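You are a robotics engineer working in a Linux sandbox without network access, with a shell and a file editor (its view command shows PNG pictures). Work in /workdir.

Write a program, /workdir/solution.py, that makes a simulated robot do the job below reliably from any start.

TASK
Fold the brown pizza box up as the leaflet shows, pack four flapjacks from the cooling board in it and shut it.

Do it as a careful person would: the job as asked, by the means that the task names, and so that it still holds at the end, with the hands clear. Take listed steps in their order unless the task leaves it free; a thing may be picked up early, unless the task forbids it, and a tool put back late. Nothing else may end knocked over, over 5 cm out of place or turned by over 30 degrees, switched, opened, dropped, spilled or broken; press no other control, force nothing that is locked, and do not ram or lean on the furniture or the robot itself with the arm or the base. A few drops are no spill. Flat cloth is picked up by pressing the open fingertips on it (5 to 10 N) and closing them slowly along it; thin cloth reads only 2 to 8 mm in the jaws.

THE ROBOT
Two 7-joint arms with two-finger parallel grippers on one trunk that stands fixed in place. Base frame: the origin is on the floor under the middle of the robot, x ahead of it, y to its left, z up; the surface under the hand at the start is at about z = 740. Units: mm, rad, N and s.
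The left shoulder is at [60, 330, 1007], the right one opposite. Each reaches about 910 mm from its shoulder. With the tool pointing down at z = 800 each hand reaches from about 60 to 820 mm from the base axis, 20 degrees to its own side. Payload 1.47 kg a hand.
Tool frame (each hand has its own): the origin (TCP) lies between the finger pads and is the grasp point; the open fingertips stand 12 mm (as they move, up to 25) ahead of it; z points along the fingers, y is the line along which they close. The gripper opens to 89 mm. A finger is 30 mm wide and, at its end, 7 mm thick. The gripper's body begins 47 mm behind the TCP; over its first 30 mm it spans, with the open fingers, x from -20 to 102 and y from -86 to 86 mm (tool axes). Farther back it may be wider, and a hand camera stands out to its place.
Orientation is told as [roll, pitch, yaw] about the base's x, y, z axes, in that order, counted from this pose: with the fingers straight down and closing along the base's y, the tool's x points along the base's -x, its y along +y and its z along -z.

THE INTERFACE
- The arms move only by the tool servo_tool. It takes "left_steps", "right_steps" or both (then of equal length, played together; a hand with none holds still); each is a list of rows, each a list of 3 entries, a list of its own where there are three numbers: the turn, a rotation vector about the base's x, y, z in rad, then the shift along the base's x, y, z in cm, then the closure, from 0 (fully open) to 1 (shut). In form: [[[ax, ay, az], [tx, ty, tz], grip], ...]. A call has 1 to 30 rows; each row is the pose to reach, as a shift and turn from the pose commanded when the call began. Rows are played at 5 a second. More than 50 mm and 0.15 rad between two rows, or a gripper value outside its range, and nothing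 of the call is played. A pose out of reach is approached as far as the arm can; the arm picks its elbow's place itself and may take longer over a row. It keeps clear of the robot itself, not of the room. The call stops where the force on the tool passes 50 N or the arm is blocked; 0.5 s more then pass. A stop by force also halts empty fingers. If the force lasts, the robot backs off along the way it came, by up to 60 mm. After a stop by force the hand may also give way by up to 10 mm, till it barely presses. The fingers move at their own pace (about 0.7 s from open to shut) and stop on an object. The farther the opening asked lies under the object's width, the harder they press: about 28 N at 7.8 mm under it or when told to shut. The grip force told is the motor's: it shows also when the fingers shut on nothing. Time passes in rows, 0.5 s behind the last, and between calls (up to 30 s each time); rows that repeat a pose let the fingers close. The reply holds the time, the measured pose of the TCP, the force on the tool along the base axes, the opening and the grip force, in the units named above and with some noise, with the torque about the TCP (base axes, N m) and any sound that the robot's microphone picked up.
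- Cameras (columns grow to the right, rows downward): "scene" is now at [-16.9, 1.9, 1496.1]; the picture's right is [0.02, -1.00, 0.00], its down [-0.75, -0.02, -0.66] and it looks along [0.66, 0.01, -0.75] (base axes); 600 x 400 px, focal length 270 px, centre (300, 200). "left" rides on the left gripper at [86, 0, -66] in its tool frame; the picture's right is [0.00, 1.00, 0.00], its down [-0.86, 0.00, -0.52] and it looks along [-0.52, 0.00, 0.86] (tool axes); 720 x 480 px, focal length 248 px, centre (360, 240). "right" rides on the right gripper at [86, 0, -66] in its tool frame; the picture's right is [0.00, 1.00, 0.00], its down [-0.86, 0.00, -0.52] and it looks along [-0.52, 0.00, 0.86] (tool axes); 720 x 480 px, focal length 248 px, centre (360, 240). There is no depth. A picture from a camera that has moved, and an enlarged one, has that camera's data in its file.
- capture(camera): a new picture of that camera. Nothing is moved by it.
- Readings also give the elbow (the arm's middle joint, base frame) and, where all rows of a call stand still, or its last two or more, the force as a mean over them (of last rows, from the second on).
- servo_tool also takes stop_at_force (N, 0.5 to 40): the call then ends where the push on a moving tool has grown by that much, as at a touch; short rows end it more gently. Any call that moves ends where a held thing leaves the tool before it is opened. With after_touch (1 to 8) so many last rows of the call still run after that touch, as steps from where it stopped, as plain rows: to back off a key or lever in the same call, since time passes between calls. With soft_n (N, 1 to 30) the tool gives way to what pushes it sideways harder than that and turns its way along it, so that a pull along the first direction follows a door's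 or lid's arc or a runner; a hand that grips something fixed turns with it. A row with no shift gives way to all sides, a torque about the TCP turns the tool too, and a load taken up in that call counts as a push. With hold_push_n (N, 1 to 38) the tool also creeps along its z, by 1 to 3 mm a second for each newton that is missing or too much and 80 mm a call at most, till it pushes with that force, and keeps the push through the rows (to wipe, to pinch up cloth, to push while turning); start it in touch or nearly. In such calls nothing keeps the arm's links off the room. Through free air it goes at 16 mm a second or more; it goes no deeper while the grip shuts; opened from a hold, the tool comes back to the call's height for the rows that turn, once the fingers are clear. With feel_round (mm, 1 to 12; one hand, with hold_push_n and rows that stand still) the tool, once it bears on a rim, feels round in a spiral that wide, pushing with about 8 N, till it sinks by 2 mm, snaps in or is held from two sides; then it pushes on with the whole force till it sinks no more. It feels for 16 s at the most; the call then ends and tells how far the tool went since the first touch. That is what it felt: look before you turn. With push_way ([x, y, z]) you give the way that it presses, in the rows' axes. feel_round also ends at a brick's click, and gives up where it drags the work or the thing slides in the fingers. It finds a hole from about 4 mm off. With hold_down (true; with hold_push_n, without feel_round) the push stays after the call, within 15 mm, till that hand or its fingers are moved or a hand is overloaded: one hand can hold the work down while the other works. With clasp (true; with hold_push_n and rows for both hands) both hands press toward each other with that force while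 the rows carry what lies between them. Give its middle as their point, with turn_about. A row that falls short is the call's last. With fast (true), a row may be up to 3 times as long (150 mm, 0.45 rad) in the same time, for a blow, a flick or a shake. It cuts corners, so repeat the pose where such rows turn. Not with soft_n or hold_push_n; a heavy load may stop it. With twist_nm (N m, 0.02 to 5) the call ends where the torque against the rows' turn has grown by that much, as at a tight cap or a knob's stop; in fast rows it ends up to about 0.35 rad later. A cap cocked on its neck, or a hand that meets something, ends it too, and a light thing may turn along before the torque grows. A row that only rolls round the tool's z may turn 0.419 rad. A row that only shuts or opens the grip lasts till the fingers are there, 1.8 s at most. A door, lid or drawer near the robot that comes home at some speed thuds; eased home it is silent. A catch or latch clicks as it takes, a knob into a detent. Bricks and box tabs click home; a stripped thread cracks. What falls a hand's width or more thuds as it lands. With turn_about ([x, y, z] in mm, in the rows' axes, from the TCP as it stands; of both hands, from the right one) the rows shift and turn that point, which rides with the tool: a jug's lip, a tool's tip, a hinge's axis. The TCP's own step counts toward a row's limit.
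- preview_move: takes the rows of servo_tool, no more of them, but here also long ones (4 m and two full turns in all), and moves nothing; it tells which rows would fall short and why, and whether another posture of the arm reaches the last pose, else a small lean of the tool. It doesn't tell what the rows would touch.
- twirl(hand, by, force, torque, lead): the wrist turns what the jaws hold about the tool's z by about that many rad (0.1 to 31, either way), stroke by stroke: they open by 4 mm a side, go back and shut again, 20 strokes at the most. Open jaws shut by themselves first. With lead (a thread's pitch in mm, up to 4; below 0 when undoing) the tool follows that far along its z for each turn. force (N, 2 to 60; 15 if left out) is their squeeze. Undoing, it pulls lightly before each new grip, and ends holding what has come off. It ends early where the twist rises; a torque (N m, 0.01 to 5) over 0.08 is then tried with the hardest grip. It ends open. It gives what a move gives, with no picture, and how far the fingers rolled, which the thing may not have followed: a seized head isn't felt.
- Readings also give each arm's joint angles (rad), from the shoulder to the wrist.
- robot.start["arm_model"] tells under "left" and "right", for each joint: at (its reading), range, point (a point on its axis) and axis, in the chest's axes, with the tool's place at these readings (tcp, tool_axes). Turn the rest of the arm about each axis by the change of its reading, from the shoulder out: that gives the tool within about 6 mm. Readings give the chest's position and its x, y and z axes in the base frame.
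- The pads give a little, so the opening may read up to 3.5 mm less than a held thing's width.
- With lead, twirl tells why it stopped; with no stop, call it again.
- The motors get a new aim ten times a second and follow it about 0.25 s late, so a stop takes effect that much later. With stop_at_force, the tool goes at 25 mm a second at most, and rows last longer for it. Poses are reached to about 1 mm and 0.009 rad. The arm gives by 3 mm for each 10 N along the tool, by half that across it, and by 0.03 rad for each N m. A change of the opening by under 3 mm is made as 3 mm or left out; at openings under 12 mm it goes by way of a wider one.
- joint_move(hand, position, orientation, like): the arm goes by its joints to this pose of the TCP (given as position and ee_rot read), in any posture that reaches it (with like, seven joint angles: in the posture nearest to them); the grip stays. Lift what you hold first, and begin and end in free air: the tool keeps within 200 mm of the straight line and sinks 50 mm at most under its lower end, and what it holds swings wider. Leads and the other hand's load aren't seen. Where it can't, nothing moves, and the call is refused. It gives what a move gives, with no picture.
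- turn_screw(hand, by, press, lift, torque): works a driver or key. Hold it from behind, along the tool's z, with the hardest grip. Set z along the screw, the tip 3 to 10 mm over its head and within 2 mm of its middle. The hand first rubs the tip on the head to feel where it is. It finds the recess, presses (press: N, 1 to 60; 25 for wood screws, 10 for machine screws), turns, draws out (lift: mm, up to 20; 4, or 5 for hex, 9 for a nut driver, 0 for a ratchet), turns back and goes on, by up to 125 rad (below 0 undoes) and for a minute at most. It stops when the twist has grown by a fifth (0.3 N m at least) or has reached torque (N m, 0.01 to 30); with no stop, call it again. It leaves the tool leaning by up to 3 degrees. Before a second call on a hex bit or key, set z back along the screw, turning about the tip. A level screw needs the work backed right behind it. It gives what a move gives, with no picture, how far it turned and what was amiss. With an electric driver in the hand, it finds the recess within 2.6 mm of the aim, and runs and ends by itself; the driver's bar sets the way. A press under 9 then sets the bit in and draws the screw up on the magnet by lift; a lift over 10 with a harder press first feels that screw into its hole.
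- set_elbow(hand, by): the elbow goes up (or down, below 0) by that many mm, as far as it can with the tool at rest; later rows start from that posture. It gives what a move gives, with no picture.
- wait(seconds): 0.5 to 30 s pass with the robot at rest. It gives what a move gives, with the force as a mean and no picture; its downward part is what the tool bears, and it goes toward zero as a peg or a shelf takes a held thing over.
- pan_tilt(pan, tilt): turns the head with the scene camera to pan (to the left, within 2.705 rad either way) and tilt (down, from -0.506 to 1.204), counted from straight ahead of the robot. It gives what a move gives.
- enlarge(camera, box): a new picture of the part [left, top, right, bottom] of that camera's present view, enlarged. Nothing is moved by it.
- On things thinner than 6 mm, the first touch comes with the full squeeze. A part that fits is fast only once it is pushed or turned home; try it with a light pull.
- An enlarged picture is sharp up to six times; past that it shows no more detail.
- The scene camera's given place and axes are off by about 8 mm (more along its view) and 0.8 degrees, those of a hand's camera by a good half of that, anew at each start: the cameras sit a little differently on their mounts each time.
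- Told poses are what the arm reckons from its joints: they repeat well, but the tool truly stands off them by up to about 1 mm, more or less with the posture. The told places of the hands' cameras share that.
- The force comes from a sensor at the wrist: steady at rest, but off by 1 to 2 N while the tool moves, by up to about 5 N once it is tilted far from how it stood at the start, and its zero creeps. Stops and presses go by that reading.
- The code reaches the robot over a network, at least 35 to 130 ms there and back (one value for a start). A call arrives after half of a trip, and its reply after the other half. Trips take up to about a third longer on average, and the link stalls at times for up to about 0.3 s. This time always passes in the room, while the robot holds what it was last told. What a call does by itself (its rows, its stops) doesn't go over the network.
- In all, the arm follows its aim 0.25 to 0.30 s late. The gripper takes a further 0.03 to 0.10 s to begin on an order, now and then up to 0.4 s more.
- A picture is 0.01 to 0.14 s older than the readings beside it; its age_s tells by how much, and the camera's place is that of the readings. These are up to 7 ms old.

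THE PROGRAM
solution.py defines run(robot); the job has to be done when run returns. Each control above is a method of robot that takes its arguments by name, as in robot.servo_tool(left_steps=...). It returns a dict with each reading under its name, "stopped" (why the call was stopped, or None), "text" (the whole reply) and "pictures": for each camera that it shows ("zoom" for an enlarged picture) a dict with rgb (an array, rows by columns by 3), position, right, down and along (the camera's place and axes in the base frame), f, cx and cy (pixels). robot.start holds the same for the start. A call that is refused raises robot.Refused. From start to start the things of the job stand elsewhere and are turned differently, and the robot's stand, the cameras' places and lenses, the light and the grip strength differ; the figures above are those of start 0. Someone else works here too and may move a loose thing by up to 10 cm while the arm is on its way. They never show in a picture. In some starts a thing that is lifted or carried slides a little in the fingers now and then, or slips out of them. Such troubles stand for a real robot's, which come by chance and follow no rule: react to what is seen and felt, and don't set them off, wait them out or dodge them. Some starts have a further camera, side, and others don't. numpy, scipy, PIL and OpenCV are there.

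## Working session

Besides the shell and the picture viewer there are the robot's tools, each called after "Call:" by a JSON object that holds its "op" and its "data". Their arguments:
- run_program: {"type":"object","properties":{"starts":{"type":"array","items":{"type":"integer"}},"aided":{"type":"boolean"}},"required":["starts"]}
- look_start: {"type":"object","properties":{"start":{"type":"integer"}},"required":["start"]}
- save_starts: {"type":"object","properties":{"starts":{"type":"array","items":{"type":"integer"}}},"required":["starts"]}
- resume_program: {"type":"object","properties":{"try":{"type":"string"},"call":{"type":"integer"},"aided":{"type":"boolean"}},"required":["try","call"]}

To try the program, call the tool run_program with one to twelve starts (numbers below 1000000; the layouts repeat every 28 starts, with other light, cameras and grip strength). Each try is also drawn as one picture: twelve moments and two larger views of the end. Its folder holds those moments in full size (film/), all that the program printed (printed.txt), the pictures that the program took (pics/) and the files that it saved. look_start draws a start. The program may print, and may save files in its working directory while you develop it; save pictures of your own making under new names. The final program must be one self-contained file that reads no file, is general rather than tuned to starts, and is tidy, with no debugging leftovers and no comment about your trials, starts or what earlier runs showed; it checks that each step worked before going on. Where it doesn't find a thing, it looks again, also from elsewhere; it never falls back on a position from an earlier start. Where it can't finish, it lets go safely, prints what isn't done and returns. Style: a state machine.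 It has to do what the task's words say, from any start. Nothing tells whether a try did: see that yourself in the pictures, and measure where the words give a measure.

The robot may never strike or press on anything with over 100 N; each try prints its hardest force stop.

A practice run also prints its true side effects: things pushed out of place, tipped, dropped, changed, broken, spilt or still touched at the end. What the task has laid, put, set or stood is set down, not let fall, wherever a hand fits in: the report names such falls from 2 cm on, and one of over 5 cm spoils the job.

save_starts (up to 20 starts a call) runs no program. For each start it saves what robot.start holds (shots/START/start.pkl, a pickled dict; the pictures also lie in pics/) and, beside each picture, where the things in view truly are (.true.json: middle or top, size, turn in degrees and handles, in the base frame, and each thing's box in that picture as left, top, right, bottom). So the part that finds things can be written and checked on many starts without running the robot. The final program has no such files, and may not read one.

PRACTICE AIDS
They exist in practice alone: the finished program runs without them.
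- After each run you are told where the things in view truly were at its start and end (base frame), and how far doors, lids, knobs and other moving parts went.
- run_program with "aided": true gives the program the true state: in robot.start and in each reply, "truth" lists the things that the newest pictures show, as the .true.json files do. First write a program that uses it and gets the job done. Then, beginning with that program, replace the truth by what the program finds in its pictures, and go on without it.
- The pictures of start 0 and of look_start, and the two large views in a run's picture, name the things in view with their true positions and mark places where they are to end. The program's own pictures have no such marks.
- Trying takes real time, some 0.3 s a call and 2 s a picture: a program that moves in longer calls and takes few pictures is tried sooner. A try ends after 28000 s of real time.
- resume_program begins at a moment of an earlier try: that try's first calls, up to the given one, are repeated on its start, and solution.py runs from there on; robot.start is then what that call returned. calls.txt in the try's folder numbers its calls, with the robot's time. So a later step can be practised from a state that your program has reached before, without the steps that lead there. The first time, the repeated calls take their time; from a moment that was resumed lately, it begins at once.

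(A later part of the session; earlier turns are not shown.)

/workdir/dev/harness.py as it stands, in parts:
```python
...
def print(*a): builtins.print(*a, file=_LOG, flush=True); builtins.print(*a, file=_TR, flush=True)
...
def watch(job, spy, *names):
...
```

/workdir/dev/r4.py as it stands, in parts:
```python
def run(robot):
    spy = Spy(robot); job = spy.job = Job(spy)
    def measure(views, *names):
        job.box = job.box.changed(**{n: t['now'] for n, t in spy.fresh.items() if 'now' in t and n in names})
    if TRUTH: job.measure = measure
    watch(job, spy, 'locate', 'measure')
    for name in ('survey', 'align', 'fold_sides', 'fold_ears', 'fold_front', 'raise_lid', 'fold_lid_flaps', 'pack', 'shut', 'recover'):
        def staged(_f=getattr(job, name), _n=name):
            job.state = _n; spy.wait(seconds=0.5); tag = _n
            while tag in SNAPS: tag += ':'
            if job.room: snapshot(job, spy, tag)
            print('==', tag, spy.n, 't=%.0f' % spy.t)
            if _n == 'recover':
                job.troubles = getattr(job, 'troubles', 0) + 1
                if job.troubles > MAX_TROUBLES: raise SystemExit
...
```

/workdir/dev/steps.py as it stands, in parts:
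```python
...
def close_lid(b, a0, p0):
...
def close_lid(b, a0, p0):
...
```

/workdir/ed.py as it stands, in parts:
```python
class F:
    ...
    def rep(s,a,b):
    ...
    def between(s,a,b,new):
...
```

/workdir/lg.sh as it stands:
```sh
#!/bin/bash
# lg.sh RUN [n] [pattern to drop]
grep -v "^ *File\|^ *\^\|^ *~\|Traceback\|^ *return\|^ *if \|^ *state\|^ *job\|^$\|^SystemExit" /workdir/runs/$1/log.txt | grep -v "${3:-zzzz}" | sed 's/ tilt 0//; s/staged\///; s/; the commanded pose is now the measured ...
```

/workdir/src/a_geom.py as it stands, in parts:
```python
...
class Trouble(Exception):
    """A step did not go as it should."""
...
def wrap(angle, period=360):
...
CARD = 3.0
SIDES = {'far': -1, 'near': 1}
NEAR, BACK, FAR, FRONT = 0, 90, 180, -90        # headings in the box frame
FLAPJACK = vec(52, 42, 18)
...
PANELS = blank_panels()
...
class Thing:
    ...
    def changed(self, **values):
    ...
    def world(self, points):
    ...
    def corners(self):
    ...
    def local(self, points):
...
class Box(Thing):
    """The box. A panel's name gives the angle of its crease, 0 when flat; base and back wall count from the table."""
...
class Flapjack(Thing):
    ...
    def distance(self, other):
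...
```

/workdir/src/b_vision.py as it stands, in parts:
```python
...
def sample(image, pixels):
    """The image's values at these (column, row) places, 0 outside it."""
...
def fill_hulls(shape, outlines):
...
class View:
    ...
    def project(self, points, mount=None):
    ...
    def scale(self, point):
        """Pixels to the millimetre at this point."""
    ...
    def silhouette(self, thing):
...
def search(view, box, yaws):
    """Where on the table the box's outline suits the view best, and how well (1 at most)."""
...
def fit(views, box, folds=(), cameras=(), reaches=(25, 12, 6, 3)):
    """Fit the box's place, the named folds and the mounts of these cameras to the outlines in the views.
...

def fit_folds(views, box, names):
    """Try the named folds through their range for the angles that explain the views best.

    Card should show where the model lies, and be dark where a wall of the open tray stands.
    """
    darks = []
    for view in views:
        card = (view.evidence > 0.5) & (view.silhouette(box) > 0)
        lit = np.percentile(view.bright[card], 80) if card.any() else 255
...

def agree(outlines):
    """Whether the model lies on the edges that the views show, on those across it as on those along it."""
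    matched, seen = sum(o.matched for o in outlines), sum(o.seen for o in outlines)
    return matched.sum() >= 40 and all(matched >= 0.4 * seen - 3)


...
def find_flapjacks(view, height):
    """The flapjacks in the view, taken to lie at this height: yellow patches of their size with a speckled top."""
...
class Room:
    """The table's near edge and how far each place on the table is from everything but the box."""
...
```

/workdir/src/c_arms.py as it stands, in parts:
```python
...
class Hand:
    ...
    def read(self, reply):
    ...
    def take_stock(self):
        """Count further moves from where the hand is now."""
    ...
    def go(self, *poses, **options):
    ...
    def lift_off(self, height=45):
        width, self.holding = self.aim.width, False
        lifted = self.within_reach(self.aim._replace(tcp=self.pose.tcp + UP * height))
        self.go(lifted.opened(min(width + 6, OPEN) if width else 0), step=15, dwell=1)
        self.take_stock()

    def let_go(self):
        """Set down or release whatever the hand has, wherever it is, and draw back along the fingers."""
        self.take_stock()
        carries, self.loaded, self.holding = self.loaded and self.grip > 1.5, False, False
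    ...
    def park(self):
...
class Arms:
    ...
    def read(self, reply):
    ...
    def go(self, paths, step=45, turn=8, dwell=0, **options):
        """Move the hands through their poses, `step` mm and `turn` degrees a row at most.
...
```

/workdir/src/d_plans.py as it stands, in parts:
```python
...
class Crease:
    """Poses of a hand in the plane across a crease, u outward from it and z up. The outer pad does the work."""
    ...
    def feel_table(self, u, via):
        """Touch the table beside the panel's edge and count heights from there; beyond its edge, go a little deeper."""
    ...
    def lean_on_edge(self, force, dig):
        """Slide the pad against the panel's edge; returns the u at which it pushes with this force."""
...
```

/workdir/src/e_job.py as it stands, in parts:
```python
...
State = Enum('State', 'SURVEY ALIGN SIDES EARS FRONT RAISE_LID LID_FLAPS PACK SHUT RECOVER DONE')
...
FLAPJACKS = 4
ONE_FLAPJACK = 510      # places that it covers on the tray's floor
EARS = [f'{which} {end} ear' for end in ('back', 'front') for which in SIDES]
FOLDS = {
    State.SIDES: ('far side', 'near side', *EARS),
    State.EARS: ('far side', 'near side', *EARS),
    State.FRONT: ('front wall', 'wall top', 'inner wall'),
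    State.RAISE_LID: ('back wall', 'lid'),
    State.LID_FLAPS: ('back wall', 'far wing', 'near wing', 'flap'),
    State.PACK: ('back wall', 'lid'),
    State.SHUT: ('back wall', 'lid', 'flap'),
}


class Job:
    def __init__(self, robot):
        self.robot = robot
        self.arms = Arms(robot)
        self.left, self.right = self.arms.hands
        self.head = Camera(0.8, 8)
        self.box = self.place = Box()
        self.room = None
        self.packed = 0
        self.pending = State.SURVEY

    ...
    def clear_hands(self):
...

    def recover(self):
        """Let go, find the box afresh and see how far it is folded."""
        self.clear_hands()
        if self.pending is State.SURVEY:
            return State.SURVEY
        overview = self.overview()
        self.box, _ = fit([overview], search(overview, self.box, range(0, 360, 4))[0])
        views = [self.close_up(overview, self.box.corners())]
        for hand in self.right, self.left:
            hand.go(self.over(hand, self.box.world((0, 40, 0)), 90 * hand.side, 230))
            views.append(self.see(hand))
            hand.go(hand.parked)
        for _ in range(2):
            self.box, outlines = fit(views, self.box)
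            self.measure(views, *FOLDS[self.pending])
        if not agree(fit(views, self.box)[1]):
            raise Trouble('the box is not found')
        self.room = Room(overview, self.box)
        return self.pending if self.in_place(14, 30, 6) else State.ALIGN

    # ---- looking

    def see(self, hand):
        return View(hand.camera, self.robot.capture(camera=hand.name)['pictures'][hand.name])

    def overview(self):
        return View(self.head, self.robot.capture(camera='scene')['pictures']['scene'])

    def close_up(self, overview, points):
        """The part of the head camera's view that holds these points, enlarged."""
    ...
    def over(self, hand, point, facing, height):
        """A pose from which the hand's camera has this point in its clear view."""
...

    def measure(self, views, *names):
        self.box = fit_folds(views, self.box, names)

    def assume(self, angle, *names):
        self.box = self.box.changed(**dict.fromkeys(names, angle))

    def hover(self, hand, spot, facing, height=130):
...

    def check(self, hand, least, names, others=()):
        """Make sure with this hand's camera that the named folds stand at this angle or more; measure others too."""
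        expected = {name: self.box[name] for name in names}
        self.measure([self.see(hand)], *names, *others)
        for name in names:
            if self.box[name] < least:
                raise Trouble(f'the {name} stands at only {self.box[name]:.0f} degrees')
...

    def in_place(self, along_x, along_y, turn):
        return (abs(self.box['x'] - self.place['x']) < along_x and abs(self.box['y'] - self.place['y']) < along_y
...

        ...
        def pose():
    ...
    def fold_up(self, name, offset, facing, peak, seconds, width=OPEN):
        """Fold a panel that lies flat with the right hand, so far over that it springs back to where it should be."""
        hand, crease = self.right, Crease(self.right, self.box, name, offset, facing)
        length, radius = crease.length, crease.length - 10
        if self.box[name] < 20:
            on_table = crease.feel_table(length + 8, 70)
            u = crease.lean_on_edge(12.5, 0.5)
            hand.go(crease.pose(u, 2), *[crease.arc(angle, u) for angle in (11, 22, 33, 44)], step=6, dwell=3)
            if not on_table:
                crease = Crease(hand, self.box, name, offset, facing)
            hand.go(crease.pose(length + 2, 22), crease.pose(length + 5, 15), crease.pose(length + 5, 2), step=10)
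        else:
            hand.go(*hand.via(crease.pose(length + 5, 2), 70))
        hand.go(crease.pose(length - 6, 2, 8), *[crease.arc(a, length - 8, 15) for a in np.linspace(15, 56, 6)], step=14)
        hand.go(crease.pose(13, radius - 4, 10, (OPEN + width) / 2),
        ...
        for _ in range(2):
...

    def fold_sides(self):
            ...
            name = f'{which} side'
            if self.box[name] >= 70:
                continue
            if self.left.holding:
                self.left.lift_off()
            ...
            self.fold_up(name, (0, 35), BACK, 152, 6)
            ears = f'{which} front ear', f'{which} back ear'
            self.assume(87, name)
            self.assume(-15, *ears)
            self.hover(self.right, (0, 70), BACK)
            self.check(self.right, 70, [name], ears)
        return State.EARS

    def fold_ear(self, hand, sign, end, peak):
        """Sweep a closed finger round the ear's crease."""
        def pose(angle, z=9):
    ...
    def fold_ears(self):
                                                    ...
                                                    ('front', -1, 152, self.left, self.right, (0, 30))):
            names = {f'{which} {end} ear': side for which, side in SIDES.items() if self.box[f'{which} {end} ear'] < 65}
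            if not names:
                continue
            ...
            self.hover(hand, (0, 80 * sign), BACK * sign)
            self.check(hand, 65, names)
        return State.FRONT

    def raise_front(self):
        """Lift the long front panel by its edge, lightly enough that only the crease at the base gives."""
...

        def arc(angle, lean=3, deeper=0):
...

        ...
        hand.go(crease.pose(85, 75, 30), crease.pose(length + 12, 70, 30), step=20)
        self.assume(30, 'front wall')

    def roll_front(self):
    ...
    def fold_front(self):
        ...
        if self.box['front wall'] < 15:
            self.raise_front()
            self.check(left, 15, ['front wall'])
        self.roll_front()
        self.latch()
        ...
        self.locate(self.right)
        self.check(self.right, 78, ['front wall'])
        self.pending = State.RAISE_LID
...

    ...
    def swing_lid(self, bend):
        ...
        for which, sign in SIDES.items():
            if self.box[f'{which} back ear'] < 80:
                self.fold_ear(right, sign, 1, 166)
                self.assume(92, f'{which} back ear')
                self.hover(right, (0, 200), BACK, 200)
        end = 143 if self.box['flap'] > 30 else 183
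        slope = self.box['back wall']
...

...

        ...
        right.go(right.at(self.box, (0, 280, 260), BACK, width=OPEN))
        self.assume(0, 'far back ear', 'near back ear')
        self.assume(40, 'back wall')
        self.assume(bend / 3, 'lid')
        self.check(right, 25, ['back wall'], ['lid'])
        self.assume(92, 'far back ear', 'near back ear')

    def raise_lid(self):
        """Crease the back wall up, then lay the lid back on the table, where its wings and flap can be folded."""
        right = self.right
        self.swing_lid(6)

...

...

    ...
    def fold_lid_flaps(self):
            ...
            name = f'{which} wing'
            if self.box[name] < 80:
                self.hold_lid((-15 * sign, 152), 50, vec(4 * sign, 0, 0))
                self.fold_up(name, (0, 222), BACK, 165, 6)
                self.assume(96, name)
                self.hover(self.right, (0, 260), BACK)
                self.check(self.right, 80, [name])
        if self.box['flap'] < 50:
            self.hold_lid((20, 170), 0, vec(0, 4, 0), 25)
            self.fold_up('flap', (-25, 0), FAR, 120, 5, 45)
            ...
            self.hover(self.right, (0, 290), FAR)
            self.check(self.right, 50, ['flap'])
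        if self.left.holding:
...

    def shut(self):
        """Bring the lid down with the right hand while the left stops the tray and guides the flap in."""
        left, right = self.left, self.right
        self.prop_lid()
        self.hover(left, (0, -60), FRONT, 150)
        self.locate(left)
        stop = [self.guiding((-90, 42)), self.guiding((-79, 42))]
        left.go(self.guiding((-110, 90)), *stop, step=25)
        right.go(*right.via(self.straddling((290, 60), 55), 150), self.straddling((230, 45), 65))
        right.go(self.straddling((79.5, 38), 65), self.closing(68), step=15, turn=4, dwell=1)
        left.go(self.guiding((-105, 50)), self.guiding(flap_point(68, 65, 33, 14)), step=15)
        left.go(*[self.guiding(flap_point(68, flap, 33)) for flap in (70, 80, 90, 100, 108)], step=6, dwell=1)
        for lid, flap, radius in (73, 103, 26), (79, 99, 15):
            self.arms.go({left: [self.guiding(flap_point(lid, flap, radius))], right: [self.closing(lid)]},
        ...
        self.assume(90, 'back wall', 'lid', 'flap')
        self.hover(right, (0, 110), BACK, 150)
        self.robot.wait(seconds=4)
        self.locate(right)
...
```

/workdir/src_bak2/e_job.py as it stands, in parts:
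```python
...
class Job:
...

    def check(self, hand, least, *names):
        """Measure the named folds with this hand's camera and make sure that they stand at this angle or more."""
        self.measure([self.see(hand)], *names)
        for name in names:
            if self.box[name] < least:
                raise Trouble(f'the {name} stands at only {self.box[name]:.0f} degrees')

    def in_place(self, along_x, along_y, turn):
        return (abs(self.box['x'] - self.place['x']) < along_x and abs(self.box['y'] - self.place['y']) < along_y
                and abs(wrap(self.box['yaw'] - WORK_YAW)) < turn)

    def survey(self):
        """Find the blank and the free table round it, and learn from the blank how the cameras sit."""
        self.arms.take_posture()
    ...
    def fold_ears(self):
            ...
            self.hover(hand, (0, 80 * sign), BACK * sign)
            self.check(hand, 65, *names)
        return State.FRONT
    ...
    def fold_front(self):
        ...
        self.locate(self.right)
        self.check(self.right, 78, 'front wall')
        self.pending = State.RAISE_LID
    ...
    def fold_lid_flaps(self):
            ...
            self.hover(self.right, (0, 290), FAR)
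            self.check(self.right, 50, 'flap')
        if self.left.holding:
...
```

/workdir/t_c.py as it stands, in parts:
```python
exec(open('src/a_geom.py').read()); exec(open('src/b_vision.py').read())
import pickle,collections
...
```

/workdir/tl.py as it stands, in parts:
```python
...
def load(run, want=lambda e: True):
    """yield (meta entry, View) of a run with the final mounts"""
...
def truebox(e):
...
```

```bash
cd /workdir && cat t3.py tl.py dev/harness.py; ./lg.sh 068_start3 60 | cut -c1-220
```

```text
exec(open('tl.py').read())
from multiprocessing import Pool
def one(run):
    out=[]
    for e,v in load(run,lambda e:e['cam']!='scene' and e['state'] not in('survey','SURVEY','align','ALIGN') and (len(sys.argv[1])<2 or sys.argv[1] in e['where'])):
        t=truebox(e)
        if t is None: continue
        b=Box(**{**t.values,**{k:e['box'][k] for k in('x','y','yaw')}})
        b=fit([v],b)[0]
        for k in t.known:
            c=v.project(t.pieces()[k].mean(0))
            if not(60<c[0]<660 and 30<c[1]<310) or k in('wall top','inner wall'): continue
            r=fit_folds([v],b.changed(**{k:90 if t[k]<45 else 0}),[k])
            out.append((k.replace('far ','').replace('near ',''),t[k],r[k],run,e['n'],e['where'][-3:-1]))
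    return out
R=sum(Pool(2).map(one,sys.argv[2:]),[])
for k in sorted({r[0] for r in R}):
    for lo,hi in((-40,20),(20,70),(70,130)):
        d=np.array([r[2]-r[1] for r in R if r[0]==k and lo<=r[1]<hi])
        if len(d): print(k,lo,hi,len(d),np.percentile(d,[0,10,50,90,100]))
for r in sorted(R,key=lambda r:-abs(r[2]-r[1]))[:8]: print(r)
import json,glob,os,sys,pickle,time
for f in sorted(glob.glob('/workdir/src/[a-d]*.py')): exec(open(f).read())
from PIL import Image
np.set_printoptions(precision=1, suppress=True, linewidth=200)
def pic(path):
    p=json.load(open(path[:-4]+'.json')); p['rgb']=np.asarray(Image.open(path).convert('RGB')); return p
def short(n): return n.replace('brown pizza box', '').strip().replace('right', 'near').replace('left', 'far').replace('lid wing', 'wing').replace('lid flap', 'flap') or 'box'
def load(run, want=lambda e: True):
    """yield (meta entry, View) of a run with the final mounts"""
    m=json.load(open(f'/workdir/runs/{run}/meta.json'))
    files=sorted([f for f in glob.glob(f'/workdir/runs/{run}/pics/*.png') if not os.path.basename(f).startswith('000_')],key=lambda f:int(os.path.basename(f).split('_')[0]))
    files=files[-len(m):]
    cams={k:Camera(1,1) for k in ('scene','left','right')}
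    for k in cams: cams[k].mount=np.array(m[-1]['mounts'][k])
    if any(e['state']!='survey' and e['state']!='SURVEY' for e in m):
        sv=[(e,View(cams[e['cam']],pic(f))) for e,f in zip(m,files) if e['state'] in('survey','SURVEY')][:8]
        if sv:
            for c in cams.values(): c.settle_colours([v for e,v in sv],truebox(sv[0][0]))
    for e,f in zip(m,files):
        assert f.endswith(e['kind']+'.png'),(f,e['kind'])
        if want(e) or cams[e['cam']].card is None:
            p=pic(f); v=View(cams[e['cam']],p); v.rgb=p['rgb']; v.file=f
            if want(e): yield e,v
def truebox(e):
    t={short(x['name']):x for x in e['truth']}
    if 'box' not in t: return None
    b=Box(**{**e['box'],**dict(x=t['box']['centre'][0],y=t['box']['centre'][1],yaw=t['box']['yaw']),**{k:v['now'] for k,v in t.items() if 'now' in v}})
    L=b.changed(x=0,y=0,yaw=0).pieces(); K=[k for k in t if k in L and 'now' in t[k]]
    if len(K)>=5:
        mid=lambda k:(PANELS[k].outline.min(0)+PANELS[k].outline.max(0))/2
        def centre(k):
            o=np.c_[PANELS[k].outline,np.ones(len(PANELS[k].outline))]; A=np.linalg.lstsq(o,(L[k][:len(o)]+L[k][len(o):])/2,rcond=None)[0]; return (np.r_[mid(k),1]@A)[:2]
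        P=np.array([centre(k) for k in K]+[(0,0)]); Q=np.array([t[k]['centre'][:2] for k in K]+[t['box']['centre'][:2]]); p=(P-P.mean(0))@[1,1j]; q=(Q-Q.mean(0))@[1,1j]
        z=(q*p.conj()).sum(); z/=abs(z); o=Q.mean(0)@[1,1j]-z*(P.mean(0)@[1,1j]); b=b.changed(x=o.real,y=o.imag,yaw=np.degrees(np.angle(z)))
    b.known=[k for k in t if 'now' in t[k]]
    return b

# ================= dev harness
import builtins, pickle, json, base64, traceback, time, zlib
np.set_printoptions(precision=1, suppress=True, linewidth=200)
_LOG = open('log.txt', 'w'); _TR = open('trace.txt', 'w')
def print(*a): builtins.print(*a, file=_LOG, flush=True); builtins.print(*a, file=_TR, flush=True)
def short(n): return n.replace('brown pizza box', '').strip().replace('right', 'near').replace('left', 'far').replace('lid wing', 'wing').replace('lid flap', 'flap') or 'box'
class Spy:
    def __init__(s, robot, n=0):
        s.r = robot; s.start = robot.start; s.n = n; s.Refused = robot.Refused; s.t = robot.start.get('time_s', 0); s.parts = {}; s.jacks = []; s.fresh = {}; s.meta = []
    def __getattr__(s, name):
        f = getattr(s.r, name)
        def call(**kw):
            r = f(**kw); s.n += 1; s.t = r.get('time_s', s.t)
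            j = s.__dict__.get('job')
            where = [x.name for x in traceback.extract_stack()[:-1] if x.name not in ('go', 'play', 'call', 'run', 'logged', '<listcomp>', '<module>', '_run_code', '_run_module_code', 'run_path', '_run_module_as_main')][-3:]
            if r.get('truth') is not None and r.get('pictures'):
                s.fresh = {short(t['name']): t for t in r['truth'] if t['name'] != 'flapjack'}; s.parts.update(s.fresh)
                s.jacks = [t for t in r['truth'] if t['name'] == 'flapjack']
            if r.get('pictures') and name in ('capture', 'enlarge'):
                s.meta.append(dict(n=s.n, cam=kw['camera'], kind=list(r['pictures'])[0], truth=r.get('truth'), box=dict(j.box.values), state=str(getattr(j, 'state', '')), where=where,
                                   mounts={k: c.mount.tolist() for k, c in (('scene', j.head), ('left', j.left.camera), ('right', j.right.camera))}))
                json.dump(s.meta, open('meta.json', 'w'), default=float)
            elif 'left_position' in r:
                out = [f'  {s.n} t={s.t:.0f}', '/'.join(where)]
                for h in ('left', 'right'):
                    p = Pose.from_reading(*[r[f'{h}_{k}'] for k in ('position', 'ee_rot', 'width')])
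                    out += [h[0].upper() + ('*' if f'{h}_steps' in kw else ' '), j.box.local(p.tip()), 'w%.1f g%.0f' % (p.width, r[h + '_grip_force']), 'F', vec(*r[h + '_force']) @ j.box.axes]
                builtins.print(*out, file=_TR, flush=True)
            x = ' | '.join(l for l in r['text'].split('\n') if l.startswith(('heard', 'stopped')) or 'out of reach' in l or 'click' in l or 'thud' in l)
            if x and 'changed by' not in x: print('   !', s.n, '/'.join(where), x[:230])
            return r
        return call
    def vs(s, box, tag=''):
        t = s.fresh.get('box'); out = [f'#{s.n} t={s.t:.0f}', tag, '(%.0f %.0f %.1f)' % (box['x'], box['y'], box['yaw'] % 360)]
        if t: out.append('err (%.1f %.1f %.1f) tilt %s' % (box['x'] - t['centre'][0], box['y'] - t['centre'][1], wrap(box['yaw'] - t['yaw']), t['tilt']))
        out += ['%s %.0f/%.0f' % (''.join(w[0] for w in k.split()[:-1]) + k.split()[-1], box[k], v['now']) for k, v in s.fresh.items() if 'now' in v and (abs(v['now'] - box[k]) > 2.5)]
        print(*out)
SNAPS = {}
def snapshot(job, spy, tag):
    d = dict(n=spy.n, box=job.box.values, cams=[dict(c.__dict__) for c in (job.head, job.left.camera, job.right.camera)],
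             room=job.room and dict(edge=job.room.edge, distance=np.round(job.room.distance).astype(np.int16)), aims=[tuple(h.aim) for h in job.arms.hands], place=job.place.values, pending=job.pending.name, holding=[h.holding for h in job.arms.hands],
             extra={k: v for k, v in job.__dict__.items() if isinstance(v, (int, float, str, Counter))})
    SNAPS[tag] = (spy.n, base64.b64encode(zlib.compress(pickle.dumps(d))).decode())
    json.dump(SNAPS, open('snaps.json', 'w'))
def restore(job, spy, blob):
    d = pickle.loads(zlib.decompress(base64.b64decode(blob)))
    spy.n = d['n']; job.box = Box(**d['box']); job.__dict__.update(d['extra'])
    for c, v in zip((job.head, job.left.camera, job.right.camera), d['cams']): c.__dict__.update(v)
    job.room = Room.__new__(Room); job.room.edge = d['room']['edge']; job.room.distance = d['room']['distance'].astype(np.float32)
    for h, a, k in zip(job.arms.hands, d['aims'], d['holding']): h.aim = Pose(*a); h.holding = k
    job.place = Box(**d['place']); job.pending = State[d['pending']]; job.troubles = 0
def watch(job, spy, *names):
    for name in names:
        def logged(*a, _f=getattr(job, name), _n=name, **k):
            try: return _f(*a, **k)
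            finally: spy.vs(job.box, traceback.extract_stack()[-2].name + ':' + _n)
        setattr(job, name, logged)
def resumed(robot, n=None, **box):
    spy = Spy(robot); job = spy.job = Job(spy); restore(job, spy, SNAP[1])
    if n:
        spy.n = n
        for h in job.arms.hands: h.aim = h.pose
    job.box = job.box.changed(**box)
    return spy, job
def angles(spy, cam, tag, *names):
    spy.capture(camera=cam); t = spy.fresh.get('box', {})
    print('     ', tag, {n: v['now'] for n, v in spy.fresh.items() if 'now' in v and (not names or n in names)}, t.get('centre'), t.get('yaw'), t.get('tilt'))
SNAP = None
== survey 1 t=1
== align 25 t=41
#28 t=45 slide:locate (540 -64 169.3) err (1.1 -1.3 0.3)
#35 t=53   leg to 175 [51 91]/[ 79 129] (518 -87 173.3) err (1.1 -1.2 0.3)
#38 t=55   leg to 180 [50 91]/[ 80 125] (519 -87 177.5) err (1.1 -0.8 0.5)
#41 t=56 slide:locate (518 -87 177.7) err (1.0 -0.8 -0.3)
== fold_sides 42 t=58
#46 t=62 hold_down:locate (518 -87 177.7) err (0.7 -0.8 -0.3)
#50 t=68 fold_sides:locate (518 -87 177.7) err (0.4 -1.1 -0.3)
#64 t=99 check:measure (518 -87 177.7) err (2.4 0.9 1.7) fside -7/86 ffear -15/-12 fbear -29/-12
While folding the sides up: the far side stands at only -7 degrees.
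== recover 65 t=100
   ! 66 recover/clear_hands/let_go stopped in row 3 (left hand): the held thing left the tool
#77 t=124 recover:measure (517 -77 176.9) err (1.0 -1.2 -0.1) fside 115/86 ffear -17/-12
#77 t=124 recover:measure (534 -78 173.2) err (17.7 -2.4 -3.8) fside 109/86 fbear 10/-12 ffear -1/-12 nbear 4/0 nfear 3/0
While folding the sides up: the box is not found.
== recover: 78 t=130
#88 t=146 recover:measure (532 -79 173.2) err (16.2 -2.6 -3.8) fside 107/86 fbear 10/-12 ffear -1/-12 nside -3/0 nbear 3/0
#88 t=146 recover:measure (532 -78 173.4) err (15.8 -2.5 -3.6) fside 107/86 fbear 10/-12 ffear -1/-12 nside -3/0 nbear 3/0
== align: 89 t=151
#92 t=155 slide:locate (532 -78 173.4) err (15.8 -2.5 -3.6) ffear -1/-12 fside 107/86
While folding the sides up: the box is not where it was.
== recover:: 93 t=156
#105 t=179 recover:measure (531 -78 173.8) err (15.2 -1.7 -3.2) fside 106/86 fbear 10/-12 ffear -1/-12 nside -3/0 nbear 3/0
#105 t=179 recover:measure (530 -78 173.9) err (14.3 -1.6 -3.1) fside 105/86 fbear 9/-12 ffear -1/-12 nside -3/0 nbear 4/0
== align:: 106 t=184
#109 t=189 slide:locate (530 -78 173.9) err (14.3 -1.6 -3.1) ffear -1/-12 fside 105/86
While folding the sides up: the box is not where it was.
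== recover::: 110 t=190
#111 t=190 end (530 -78 173.9) err (14.3 -1.6 -3.1) ffear -1/-12 fside 105/86 fbear 9/-12
{'flap': -0.0, 'near wing': 0.0, 'lid': 0.0, 'far wing': 0.0, 'far back ear': -12.4, 'back wall': -0.0, 'near back ear': 0.0, 'far side': 86.4, 'near 
```

```bash
cd /workdir && cat ev.py | head -30; python3 ev.py 068_start3/64 2>&1 | tail -3; ls -la /tmp/m.png
```

```text
exec(open('tl.py').read())
ims=[]
for a in sys.argv[1:]:
    run,n=a.split('/')
    for e,v in load(run,lambda e:e['n']==int(n)):
        ev=np.dstack([np.clip(v.evidence,0,1),np.clip(-v.evidence,0,1),np.clip(v.oats,0,1)])*255
        ims.append(np.vstack([cv2.resize(v.rgb,(480,320)),cv2.resize(ev.astype(np.uint8),(480,320))]))
        print(a,v.camera.card.round(2).tolist(),v.camera.table.round(2).tolist())
Image.fromarray(np.hstack(ims)).save('/tmp/m.png')
068_start3/64 [0.15000000596046448, -0.30000001192092896] [-0.2199999988079071, -0.2199999988079071]
-rw-r--r-- 1 agent agent 212259 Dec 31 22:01 /tmp/m.png
```

View /tmp/m.png

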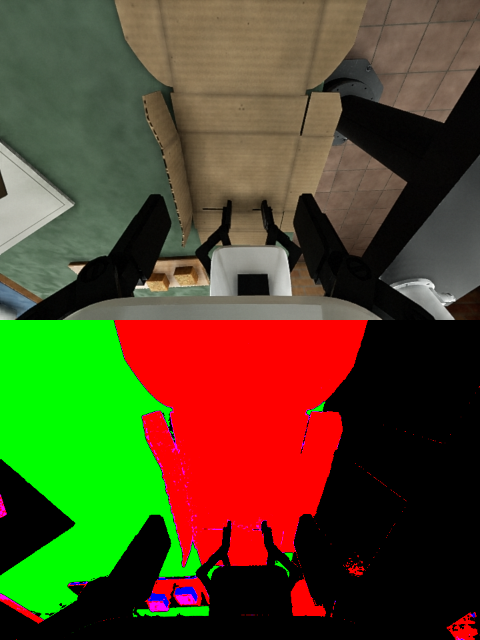

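```bash
cd /workdir && cp -r src src_bak3 && cat > /tmp/e1.py <<'P'
exec(open('/workdir/ed.py').read())
f=F('src/b_vision.py')
f.between('def fit_folds(','def agree(','''def fit_folds(views, box, names, shaded=False):
    """Try the named folds through their range for the angles that explain the views best.

    Card should show where the model lies and, in `shaded` views from just above, be dark where a wall stands.
    """
    darks = []
    for view in views:
        card = (view.evidence > 0.5) & (view.silhouette(box) > 0)
        lit = np.percentile(view.bright[card], 80) if card.any() else 255
        darks.append((view.evidence > 0.5) * np.clip(6 - 10 * view.bright / lit, -1, 1))

    def worth(trial):
        pieces = trial.pieces()
        steep = [name for name, piece in pieces.items() if name not in ('back wall', 'lid', 'flap')
                 and piece[-1, 2] - piece[len(piece) // 2 - 1, 2] < 0.5 * CARD]
        total = -sum(abs(trial[name] - box[name]) for name in names)
        for view, dark in zip(views, darks):
            pixels = {name: view.project(piece) - 0.5 for name, piece in pieces.items()}
            total += cv2.sumElems((view.evidence - view.floor) * fill_hulls(view.shape, pixels.values()))[0]
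            if shaded:
                total += cv2.sumElems(dark * fill_hulls(view.shape, [pixels[name] for name in steep]))[0]
        return total

    best, least = box, {name: -36 if name in EARS else 0 for name in names}
    for name in names:
        group = [n for n in (PANELS[name].parent, name) if n in names]
        coarse = itertools.product(*[range(least[n], 103, 6 * len(group)) for n in group])
        best = max([best, *(best.changed(**dict(zip(group, angles))) for angles in coarse)], key=worth)
        for step in 4, 2, 1:
            fine = itertools.product(*[(best[n], max(best[n] - step, least[n]), best[n] + step) for n in group])
            best = max([best.changed(**dict(zip(group, angles))) for angles in fine], key=worth)
    return best


def find_again(view, box, folds):
    """Where the box is and how the named folds stand, be it that the box has moved or that they have."""
    yaws = box['yaw'] + np.arange(-45, 46, 3)
    shapes = [fit_folds([view], place, folds) for place in (box, search(view, box, yaws)[0])]
    return max((search(view, shape, yaws) for shape in shapes), key=lambda found: found[1])[0]


''')
f=F('src/a_geom.py')
f.rep("NEAR, BACK, FAR, FRONT = 0","EARS = [f'{which} {end} ear' for end in ('back', 'front') for which in SIDES]\nNEAR, BACK, FAR, FRONT = 0")
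P
cat ed.py; python3 /tmp/e1.py; grep -n "def agree" src/b_vision.py; grep -n "def find_again" src/b_vision.py
cat > t10.py <<'P'
# replay recover's views: t10.py run...
exec(open('tl.py').read())
from multiprocessing import Pool
F={'SIDES':('far side','near side'),'EARS':EARS,'FRONT':('front wall','wall top','inner wall'),'RAISE':('back wall','lid'),'FLAPS':('back wall','far wing','near wing','flap'),'SHUT':('back wall','lid','flap')}
def stage(t):
    if t['far wing']>60 and t['flap']>40 and t['back wall']>25: return 'SHUT'
    if t['far wing']>20: return 'FLAPS'
    if t['inner wall']>70: return 'RAISE'
    if t['far front ear']>60: return 'FRONT'
    if t['near side']>60 and t['far side']>60: return 'EARS'
    return 'SIDES'
def one(run):
    L=list(load(run,lambda e:'recover' in e['where'])); out=[]
    for i,(e,v) in enumerate(L):
        if e['kind']!='scene' or i+3>=len(L) or L[i+1][0]['kind']!='zoom': continue
        t=truebox(e); folds=F[stage(t)]; b0=Box(**e['box']); t0=time.time()
        b=find_again(v,b0,folds); b1=b
        views=[x[1] for x in L[i+1:i+4]]
        for _ in range(2):
            b=fit(views,b)[0]; b=fit_folds(views,b,folds)
        b,o=fit(views,b)
        def err(b): return '(%.0f %.0f %.1f) '%(b['x']-t['x'],b['y']-t['y'],wrap(b['yaw']-t['yaw']))+' '.join('%s %.0f/%.0f'%(k,b[k],t[k]) for k in PANELS if abs(b[k]-t[k])>6)
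        out.append(f"{run} #{e['n']} {stage(t)} before {err(b0)}\n    head {err(b1)}\n    all  {err(b)} {agree(o)} {sum(x.matched for x in o)}/{sum(x.seen for x in o)} {time.time()-t0:.0f}s")
    return out
for r in Pool(3).map(one,sys.argv[1:]): print(*r[:3],sep='\n') if r else 0
P
nproc; python3 t10.py 068_start3 068_start0 068_start19 068_start17 068_start8 068_start2 066_start3
```

```text
class F:
    def __init__(s,p): s.p='/workdir/'+p; s.s=open(s.p).read()
    def rep(s,a,b):
        assert s.s.count(a)==1,(s.s.count(a),a)
        s.s=s.s.replace(a,b); open(s.p,'w').write(s.s)
    def between(s,a,b,new):
        i=s.s.index(a); j=s.s.index(b,i); s.s=s.s[:i]+new+s.s[j:]; open(s.p,'w').write(s.s)
285:def agree(outlines):
278:def find_again(view, box, folds):
2
068_start3 #70 SIDES before (2 -10 0.8) 
    head (-2 1 0.8) far side 0/-7
    all  (1 -0 0.1) far side 89/-7 True [157 282]/[184 386] 1s
068_start3 #81 SIDES before (17 -1 -3.6) 
    head (-2 1 -0.6) far side 89/109
    all  (1 -0 0.0) far side 89/109 True [143 235]/[159 327] 2s
068_start3 #98 SIDES before (15 -1 -3.4) 
    head (-2 1 -0.4) far side 90/107
    all  (0 0 0.1) far side 88/107 True [146 236]/[165 307] 2s
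068_start0 #247 SIDES before (1 -11 -1.3) near back ear -6/0
    head (-6 1 1.7) near side 16/-1 near back ear -6/0
    all  (-1 1 0.3) near side 8/-1 near back ear -6/0 True [195 455]/[201 472] 1s
068_start19 #382 SHUT before (-5 63 10.7) lid 90/44 flap 90/55
    head (-7 61 10.7) back wall 49/90 flap 90/55
    all  (-4 57 11.8) back wall 49/90 True [363 214]/[364 276] 3s
068_start19 #398 FLAPS before (27 -67 -98.3) lid 104/44 flap 12/55
    head (18 -68 -98.3) lid 104/44 flap 12/55 far wing 62/97
    all  (27 -67 -98.1) lid 104/44 flap 35/55 far wing 53/97 near wing 116/95 True [156 140]/[335 294] 1s
068_start19 #428 SHUT before (0 -0 -0.1) 
    head (0 1 -0.1) back wall 88/99 lid 88/5
    all  (-0 1 -0.0) back wall 87/99 lid 91/5 True [327 194]/[328 211] 3s
068_start17 #513 SHUT before (-2 6 -0.1) lid 90/44 flap 90/55
    head (-5 8 -3.1) back wall 50/90 flap 89/55
    all  (-0 -0 0.1) back wall 52/90 flap 101/55 True [206 182]/[223 257] 4s
068_start17 #524 SHUT before (-0 -1 179.9) lid 34/44 flap 0/55
    head (-5 5 179.9) lid 66/44 flap 0/55
    all  (-1 -1 -179.6) back wall 102/117 lid 60/44 flap 1/55 False [129 102]/[241 323] 4s
068_start17 #535 SHUT before (-95 -5 -90.9) lid 17/44 flap 12/55
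    head (130 329 -105.9) back wall 152/138 lid 15/44 flap 12/55
    all  (145 336 -102.4) back wall 167/138 lid 4/44 flap 0/55 False [ 61 139]/[313 362] 4s
068_start8 #347 SHUT before (5 2 -1.1) 
    head (-2 6 -4.1) lid 14/8
    all  (5 3 -1.0)  True [201 311]/[201 374] 3s
068_start8 #369 SHUT before (5 3 -1.1) 
    head (-2 6 -4.1) 
    all  (5 3 -1.0)  True [206 314]/[207 371] 3s
068_start8 #391 SHUT before (5 3 -1.1) 
    head (-2 6 -4.1) 
    all  (5 3 -0.9)  True [203 303]/[207 356] 3s
068_start2 #360 SHUT before (4 1 -0.8) back wall 90/50 lid 90/45 flap 90/59 near wing 96/37
    head (-6 3 -0.8) flap 90/59 near wing 96/37
    all  (2 -2 0.1) flap 76/59 near wing 96/37 True [333 236]/[341 331] 4s
068_start2 #376 SHUT before (7 -4 -90.0) lid 57/45 flap 81/59 near wing 96/37
    head (3 -9 -84.0) near wing 96/37
    all  (16 -13 -81.3) lid 63/45 flap 0/59 near wing 96/37 False [116 140]/[385 395] 4s
068_start2 #387 SHUT before (11 -13 -81.5) lid 58/45 flap 81/59 near wing 96/37
    head (-3 -9 -81.5) lid 56/45 flap 79/59 near wing 96/37
    all  (1 -13 -81.8) lid 63/45 flap 84/59 near wing 96/37 False [84 88]/[367 344] 2s
066_start3 #95 EARS before (-1 -10 -2.3) near back ear -12/-28
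    head (-2 2 0.7) near back ear -20/-28
    all  (1 1 -0.3) near front ear -26/-12 True [152 297]/[177 470] 2s
```

```bash
cd /workdir && python3 - <<'P'
s=open('t10.py').read()
s=s.replace("t=truebox(e); folds","t=truebox({**e,'truth':list({x['name']:x for k in range(4) for x in L[i+k][0]['truth']}.values())}); folds")
s=s.replace("print(*r[:3],sep","print(*r[:1],sep")
open('t10.py','w').write(s)
P
python3 t10.py 068_start3 068_start0 068_start19 068_start17 068_start8 068_start2 066_start3; ./lg.sh 068_start19 14 | cut -c1-200
```

```text
068_start3 #70 SIDES before (2 -11 0.7) far side -7/86 far back ear -29/-12
    head (-1 0 0.7) far side 0/86 far back ear -29/-12
    all  (1 -1 -0.1) far back ear -29/-12 True [157 282]/[184 386] 2s
068_start0 #247 SIDES before (2 -11 -1.5) near side -1/11 near back ear -6/0
    head (-6 -0 1.5) near back ear -6/0
    all  (-1 0 0.1) near back ear -6/0 True [195 455]/[201 472] 2s
068_start19 #382 SHUT before (-1 6 -1.0) back wall 90/51 lid 90/44 flap 90/55
    head (-4 5 -1.0) flap 90/55
    all  (-0 1 0.1)  True [363 214]/[364 276] 2s
068_start17 #513 SHUT before (-3 36 -2.1) lid 90/44 flap 90/55
    head (-6 38 -5.1) back wall 50/90 flap 89/55
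    all  (-1 30 -2.0) back wall 52/90 flap 101/55 True [206 182]/[223 257] 4s
068_start8 #347 SHUT before (1 2 -0.3) near side 90/66
    head (-5 5 -3.3) lid 14/8 near side 90/66
    all  (1 3 -0.1) near side 90/66 True [201 311]/[201 374] 4s
068_start2 #360 SHUT before (2 1 -0.9) back wall 90/50 lid 90/45 flap 90/59 near side 90/64 near front ear 90/-12 near wing 96/37
    head (-8 3 -0.9) flap 90/59 near side 90/64 near front ear 90/-12 near wing 96/37
    all  (-0 -2 -0.0) flap 76/59 near side 90/64 near front ear 90/-12 near wing 96/37 True [333 236]/[341 331] 3s
066_start3 #95 EARS before (2 -12 -2.8) far side 91/84 near side 65/90 near front ear -12/-28 near back ear -12/-28
    head (1 1 0.2) far side 91/84 near side 65/90 near front ear -16/-28 near back ear -20/-28
    all  (4 -0 -0.8) far side 91/84 near side 65/90 True [152 297]/[177 470] 3s
#405 t=730 recover:measure (509 -57 181.6) err (0.5 0.4 -0.4) flap 49/55 lid 50/44 wtop 90/85 iwall 90/94 nbear 92/87 nside 90/84
== align::: 406 t=733
== shut: 407 t=734
#409 t=738 shut:locate (509 -55 181.6) err (0.2 2.2 -0.4) wtop 90/85 iwall 90/94 flap 49/55 lid 51/44 nside 90/84
#423 t=778 shut:locate (509 -53 181.9) err (0.5 -0.0 -0.1) wtop 90/85 flap 90/87 iwall 90/94 nfear 90/-68
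#424 t=778 check:measure (509 -53 181.9) err (0.5 -0.0 -0.1) wtop 90/85 flap 90/87 iwall 90/94 bwall 99/88 lid 5/92 nfear 90/-68
While shutting the box: the lid stands at only 5 degrees.
== recover:: 425 t=780
#435 t=799 recover:measure (502 -57 91.8) err (-7.0 -4.1 -90.2) lid 96/92 wtop 90/85 nfear 90/-68 flap 115/87 iwall 90/94 bwall 0/88
#435 t=799 recover:measure (514 -57 91.8) err (4.9 -3.8 -90.2) lid 0/92 wtop 90/85 nfear 90/-68 flap 122/87 iwall 90/94 bwall 0/88
While shutting the box: the box is not found.
== recover::: 436 t=802
#437 t=802 end (514 -57 91.8) err (4.9 -3.8 -90.2)
{'near wing': 95.4, 'lid': 92.2, 'near back ear': 91.2, 'flap': 87.4, 'back wall': 87.5, 'far wing': 96.8, 'near side': 89.8, 'far back ear': 91.1, 'f
```

```bash
cd /workdir && cat > /tmp/e2.py <<'P'
exec(open('/workdir/ed.py').read())
f=F('src/e_job.py')
f.rep("ONE_FLAPJACK = 510 ","ONE_FLAPJACK = 480 ")
f.between("EARS = [f'{which}","class Job:","""FOLDS = {
    State.SIDES: ('far side', 'near side'),
    State.EARS: EARS,
    State.FRONT: ('front wall', 'wall top', 'inner wall'),
    State.RAISE_LID: ('back wall', 'lid'),
    State.LID_FLAPS: ('back wall', 'far wing', 'near wing', 'flap'),
    State.PACK: ('back wall', 'lid'),
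    State.SHUT: ('back wall', 'lid', 'flap'),
}


""")
f.rep("        self.packed = 0\n","        self.folded, self.packed = set(), 0\n")
f.between("    def recover(self):","    # ---- looking",'''    def recover(self):
        """Let go, and take the work up again from how things are now."""
        self.clear_hands()
        if self.pending is State.SURVEY:
            return State.SURVEY
        self.review()
        return self.pending if self.in_place(14, 30, 6) or self.is_shut() else State.ALIGN

''')
f.between("    def measure(self","    def assume(",'''    def review(self):
        """With all three cameras, find the box afresh and see how the folds of the present step stand."""
        folds = [name for name in FOLDS[self.pending] if name not in self.folded]
        overview = self.overview()
        box = find_again(overview, self.box, folds)
        views = [self.close_up(overview, box.corners())]
        for hand in self.right, self.left:
            hand.go(self.over(hand, box.world((0, 40, 0)), 90 * hand.side, 230))
            views.append(self.see(hand))
            hand.go(hand.parked)
        for _ in range(2):
            box = fit_folds(views, fit(views, box)[0], folds)
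        box, outlines = fit(views, box)
        if not agree(outlines):
            raise Trouble('the box is not found')
        self.box, self.room = box, Room(overview, box)

''')
f.between("    def check(self","    def in_place(",'''    def check(self, hand, least, *names):
        """Make sure with this hand's camera that the named folds stand at this angle or more."""
        seen = fit_folds([self.see(hand)], self.box, names, shaded=True)
        for name in names:
            if seen[name] < least:
                self.box = seen
                raise Trouble(f'the {name} stands at only {seen[name]:.0f} degrees')
        self.folded.update(names)

    def is_shut(self):
        return self.box['back wall'] > 80 and self.box['back wall'] + self.box['lid'] > 172

''')
f.between("        if self.box[name] < 20:\n            on_table","        hand.go(crease.pose(length - 6, 2, 8)",'''        on_table = crease.feel_table(length + 8, 70)
        u = crease.lean_on_edge(12.5, 0.5)
        hand.go(crease.pose(u, 2), *[crease.arc(angle, u) for angle in (11, 22, 33, 44)], step=6, dwell=3)
        if not on_table:
            crease = Crease(hand, self.box, name, offset, facing)
        hand.go(crease.pose(length + 2, 22), crease.pose(length + 5, 15), crease.pose(length + 5, 2), step=10)
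''')
f.rep('''"""Fold a panel that lies flat with the right hand,''','''"""Fold a panel up with the right hand,''')
f.rep("            if self.box[name] >= 70:\n                continue\n","            if name in self.folded:\n                continue\n")
f.between("            ears = f'{which} front ear'","        return State.EARS","""            self.assume(87, name)
            self.assume(-15, f'{which} front ear', f'{which} back ear')
            self.hover(self.right, (75 * sign, 70), BACK)
            self.check(self.right, 70, name)
""")
f.rep("            names = {f'{which} {end} ear': side for which, side in SIDES.items() if self.box[f'{which} {end} ear'] < 65}\n",
"            names = {name: SIDES[name.split()[0]] for name in EARS if end in name and name not in self.folded}\n")
f.rep("self.check(hand, 65, names)","self.check(hand, 65, *names)")
f.rep("""            self.raise_front()
            self.check(left, 15, ['front wall'])
""","""            self.raise_front()
""")
f.rep("""        self.assume(30, 'front wall')
""","""        self.box = fit_folds([self.see(hand)], self.box.changed(**{'front wall': 30}), ['front wall'], shaded=True)
        if self.box['front wall'] < 15:
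            raise Trouble('the front wall stays flat')
        self.assume(30, 'front wall')
""")
f.rep("self.check(self.right, 78, ['front wall'])","self.check(self.right, 78, 'front wall')")
f.rep("""            if self.box[f'{which} back ear'] < 80:
                self.fold_ear(right, sign, 1, 166)
                self.assume(92, f'{which} back ear')
                self.hover(right, (0, 200), BACK, 200)
""","""            if f'{which} back ear' not in self.folded:
                self.fold_ear(right, sign, 1, 166)
                self.hover(right, (0, 200), BACK, 200)
                self.folded.add(f'{which} back ear')
""")
f.between("        self.assume(0, 'far back ear', 'near back ear')","    def raise_lid","""        self.assume(40, 'back wall')
        self.assume(bend / 3, 'lid')
        self.box = fit_folds([self.see(right)], self.box, ['back wall', 'lid'])
        if self.box['back wall'] < 25:
            self.folded -= {'far back ear', 'near back ear'}
            raise Trouble('the back wall does not stay up')
        self.assume(40, 'back wall')

""")
f.rep("            if self.box[name] < 80:\n                self.hold_lid","            if name not in self.folded:\n                self.hold_lid")
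f.rep("""                self.hover(self.right, (0, 260), BACK)
                self.check(self.right, 80, [name])
        if self.box['flap'] < 50:
""","""                self.hover(self.right, (70 * sign, 260), BACK)
                self.check(self.right, 80, name)
        if 'flap' not in self.folded:
""")
f.rep("self.check(self.right, 50, ['flap'])","self.check(self.right, 50, 'flap')")
f.rep('''    def shut(self):
        """Bring''','''    def close_lid(self):
        """Bring''')
f.between("        self.hover(right, (0, 110), BACK, 150)\n        self.robot.wait","def run(robot)","""
    def shut(self):
        if not self.is_shut():
            self.close_lid()
            for hand in self.arms.hands:
                hand.park()
            self.review()
        if not self.is_shut():
            raise Trouble('the lid springs open again')
        return State.DONE


""")
f=F('src/c_arms.py')
f.rep("""        self.take_stock()
        carries, self.loaded, self.holding = self.loaded and self.grip > 1.5, False, False
""","""        self.take_stock()
        carries, self.loaded = self.loaded and self.grip > 1.5, False
        if self.holding:
            self.lift_off()
""")
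f=F('dev/r4.py')
f.between("    def measure(views","    for name in ('survey'","""    watch(job, spy, 'locate', 'review')
    def ff(views, box, names, *a, _f=fit_folds, **k):
        r = _f(views, box, names, *a, **k)
        if traceback.extract_stack()[-2].name not in ('review', 'find_again', '<listcomp>'): print(f'#{spy.n}', traceback.extract_stack()[-2].name, *['%s %.0f/%s' % (n, r[n], spy.fresh.get(n, {}).get('now')) for n in names])
        return r
    globals()['fit_folds'] = ff
""")
f=F('dev/harness.py')
f.rep("isinstance(v, (int, float, str, Counter))","isinstance(v, (int, float, str, Counter, set))")
P
python3 /tmp/e2.py; cat t9.py t8.py
```

```text
exec(open('tl.py').read())
from multiprocessing import Pool
def mottle(v,k=11):
    g=np.clip(70*np.log(v.darkest+10)-150,0,255).astype(np.uint8)
    return cv2.blur(cv2.absdiff(g,cv2.medianBlur(g,k)).astype(np.float32),(5,5))
def one(run):
    out=[]
    for e,v in load(run,lambda e:e['kind']!='scene' and ('find_loose' in e['where'] or 'approach' in e['where'] or 'outside' in e['where'])):
        m=mottle(v); yellow=v.camera.card.sum()-v.chroma.sum(2)
        T=[Flapjack(x=t['centre'][0],y=t['centre'][1],z=10,yaw=t['yaw']) for t in e['truth'] if t['name']=='flapjack' and t['centre'][2]>755]
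        allm=sum([v.silhouette(j) for j in T],np.zeros(v.shape,np.uint8))
        for j in T:
            px=v.project(j.world([[(u,w,18) for u in range(-22,23,2)] for w in range(-17,18,2)]))
            if sample(v.darkest,px).min()<15: continue
            s=v.silhouette(j); ring=(cv2.dilate(s,np.ones((21,21),np.uint8))>cv2.dilate(allm,np.ones((7,7),np.uint8)))&(v.brown>.6)&(v.bright>22)
            out.append((run[9:],e['n'],e['cam'],v.scale(j.world((0,0,18))),np.percentile(sample(m,px),[10,50]),np.percentile(m[ring],[50,90]),np.percentile(sample(yellow,px),[10,50])*100,np.percentile(yellow[ring],[50,90])*100))
    return out
R=sum(Pool(2).map(one,sys.argv[1:]),[])
for run in dict.fromkeys(r[0] for r in R):
  for cam,lo,hi in(('scene',0,9),('left',0,1.1),('left',1.1,1.8),('left',1.8,9)):
    S=[r for r in R if r[0]==run and r[2]==cam and lo<=r[3]<hi]
    if S: print(run,cam,lo,len(S),'mottle in',np.mean([r[4] for r in S],0),'out',np.mean([r[5] for r in S],0),'yellow in',np.mean([r[6] for r in S],0),'out',np.mean([r[7] for r in S],0))
exec(open('tl.py').read())
ims=[]
run=sys.argv[1]
for e,v in load(run,lambda e:e['n'] in map(int,sys.argv[2:])):
    ev=np.dstack([np.clip(v.evidence,0,1)*0,np.clip(-v.evidence,0,1)*.3,np.clip(v.oats,0,1)])*255
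    ims.append(np.vstack([cv2.resize(v.rgb,(600,400)),cv2.resize(ev.astype(np.uint8),(600,400))]))
    patches = cv2.blur(v.overhead(v.oats, 28), (11, 11))
    for t in e['truth']:
        if t['name']=='flapjack' and t['centre'][2]>755:
            j=Flapjack(x=t['centre'][0],y=t['centre'][1],z=10,yaw=t['yaw']); c=np.round(map_cells(t['centre'])).astype(int)
            top=sample(v.darkest,v.project(j.world([[(u,w,18) for u in range(-20,21,4)] for w in range(-15,16,3)])))
            print(e['n'],t['centre'],'patch %.2f'%patches[c[0]-3:c[0]+4,c[1]-3:c[1]+4].max(),'min %.0f diff %.1f mean %.2f'%(top.min(),np.median(abs(np.diff(top))),v.oats[v.silhouette(j)>0].mean()))
Image.fromarray(np.hstack(ims)).save('/tmp/m.png')
```

```bash
cd /workdir && python3 - <<'P'
exec(open('/workdir/ed.py').read())
f=F('src/e_job.py'); f.rep("    State.SHUT: ('back wall', 'lid', 'flap'),","    State.SHUT: ('back wall', 'lid'),")
P
grep -l "approach\|find_loose" runs/*/meta.json | tr '\n' ' '
cat > t11.py <<'P'
# flapjack detection on all hand/zoom pictures: t11.py runs...   (cache of views in /tmp)
exec(open('tl.py').read())
from multiprocessing import Pool
def one(run):
    out=[]
    for e,v in load(run,lambda e:e['kind']!='scene' and (e['state'] in('survey','pack') ) and not 'put' in e['where'] and 'look_into_tray' not in e['where']):
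        T=[Flapjack(x=t['centre'][0],y=t['centre'][1],z=10,yaw=t['yaw']) for t in e['truth'] if t['name']=='flapjack' and t['centre'][2]>755]
        box=Box(**e['box'])
        found=[j for j in find_flapjacks(v,10) if j['x']>330 and not all(abs(box.local(j.world((0,0,0)))[:2])<75)]
        for j in T:
            px=v.project(j.world([[(u,w,18) for u in range(-26,27,2)] for w in range(-21,22,2)]))
            if sample(v.darkest,px).min()<15: continue
            d=min(found,key=j.distance) if found else None
            ok=d is not None and d.distance(j)<15
            out.append((run,e['n'],e['state'],e['cam'],v.scale(j.world((0,0,18))),ok,d.distance(j) if ok else 0,abs(wrap(d['yaw']-j['yaw'],180)) if ok else 0))
        for d in found:
            if all(d.distance(j)>15 for j in T): out.append((run,e['n'],e['state'],e['cam'],-1,False,d['x'],d['y']))
    return out
R=sum(Pool(2).map(one,sys.argv[1:]),[])
for cam,lo,hi in(('scene',0,9),('hand',0,.55),('hand',.55,.8),('hand',.8,1.1),('hand',1.1,1.8),('hand',1.8,9)):
    S=[r for r in R if (r[3]=='scene')==(cam=='scene') and lo<=r[4]<hi]; K=[r for r in S if r[5]]
    if K: print(cam,lo,len(K),'/',len(S),'err',np.percentile([r[6] for r in K],[50,90,100]),'yaw',np.percentile([r[7] for r in K],[50,90,100]))
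print('missed',dict(Counter((r[0],r[1]) for r in R if r[4]>.8 and not r[5])))
print('false',[(r[0],r[1],round(r[6]),round(r[7])) for r in R if r[4]<0])
P
ls runs | tail -32 | tr '\n' ' '
```

```text
runs/068_start0/meta.json runs/068_start17/meta.json runs/068_start19/meta.json runs/068_start2/meta.json runs/068_start8/meta.json 060_start12 060_start17 060_start22 060_start24 060_start26 060_start5 060_start7 060_start8 061_start0 061_start19 061_start2 061_start8 062_start19 063_start19 064_start19 065_start0 065_start19 065_start2 065_start3 065_start8 066_start0 066_start19 066_start2 066_start3 066_start8 067_start0 068_start0 068_start17 068_start19 068_start2 068_start3 068_start8 
```

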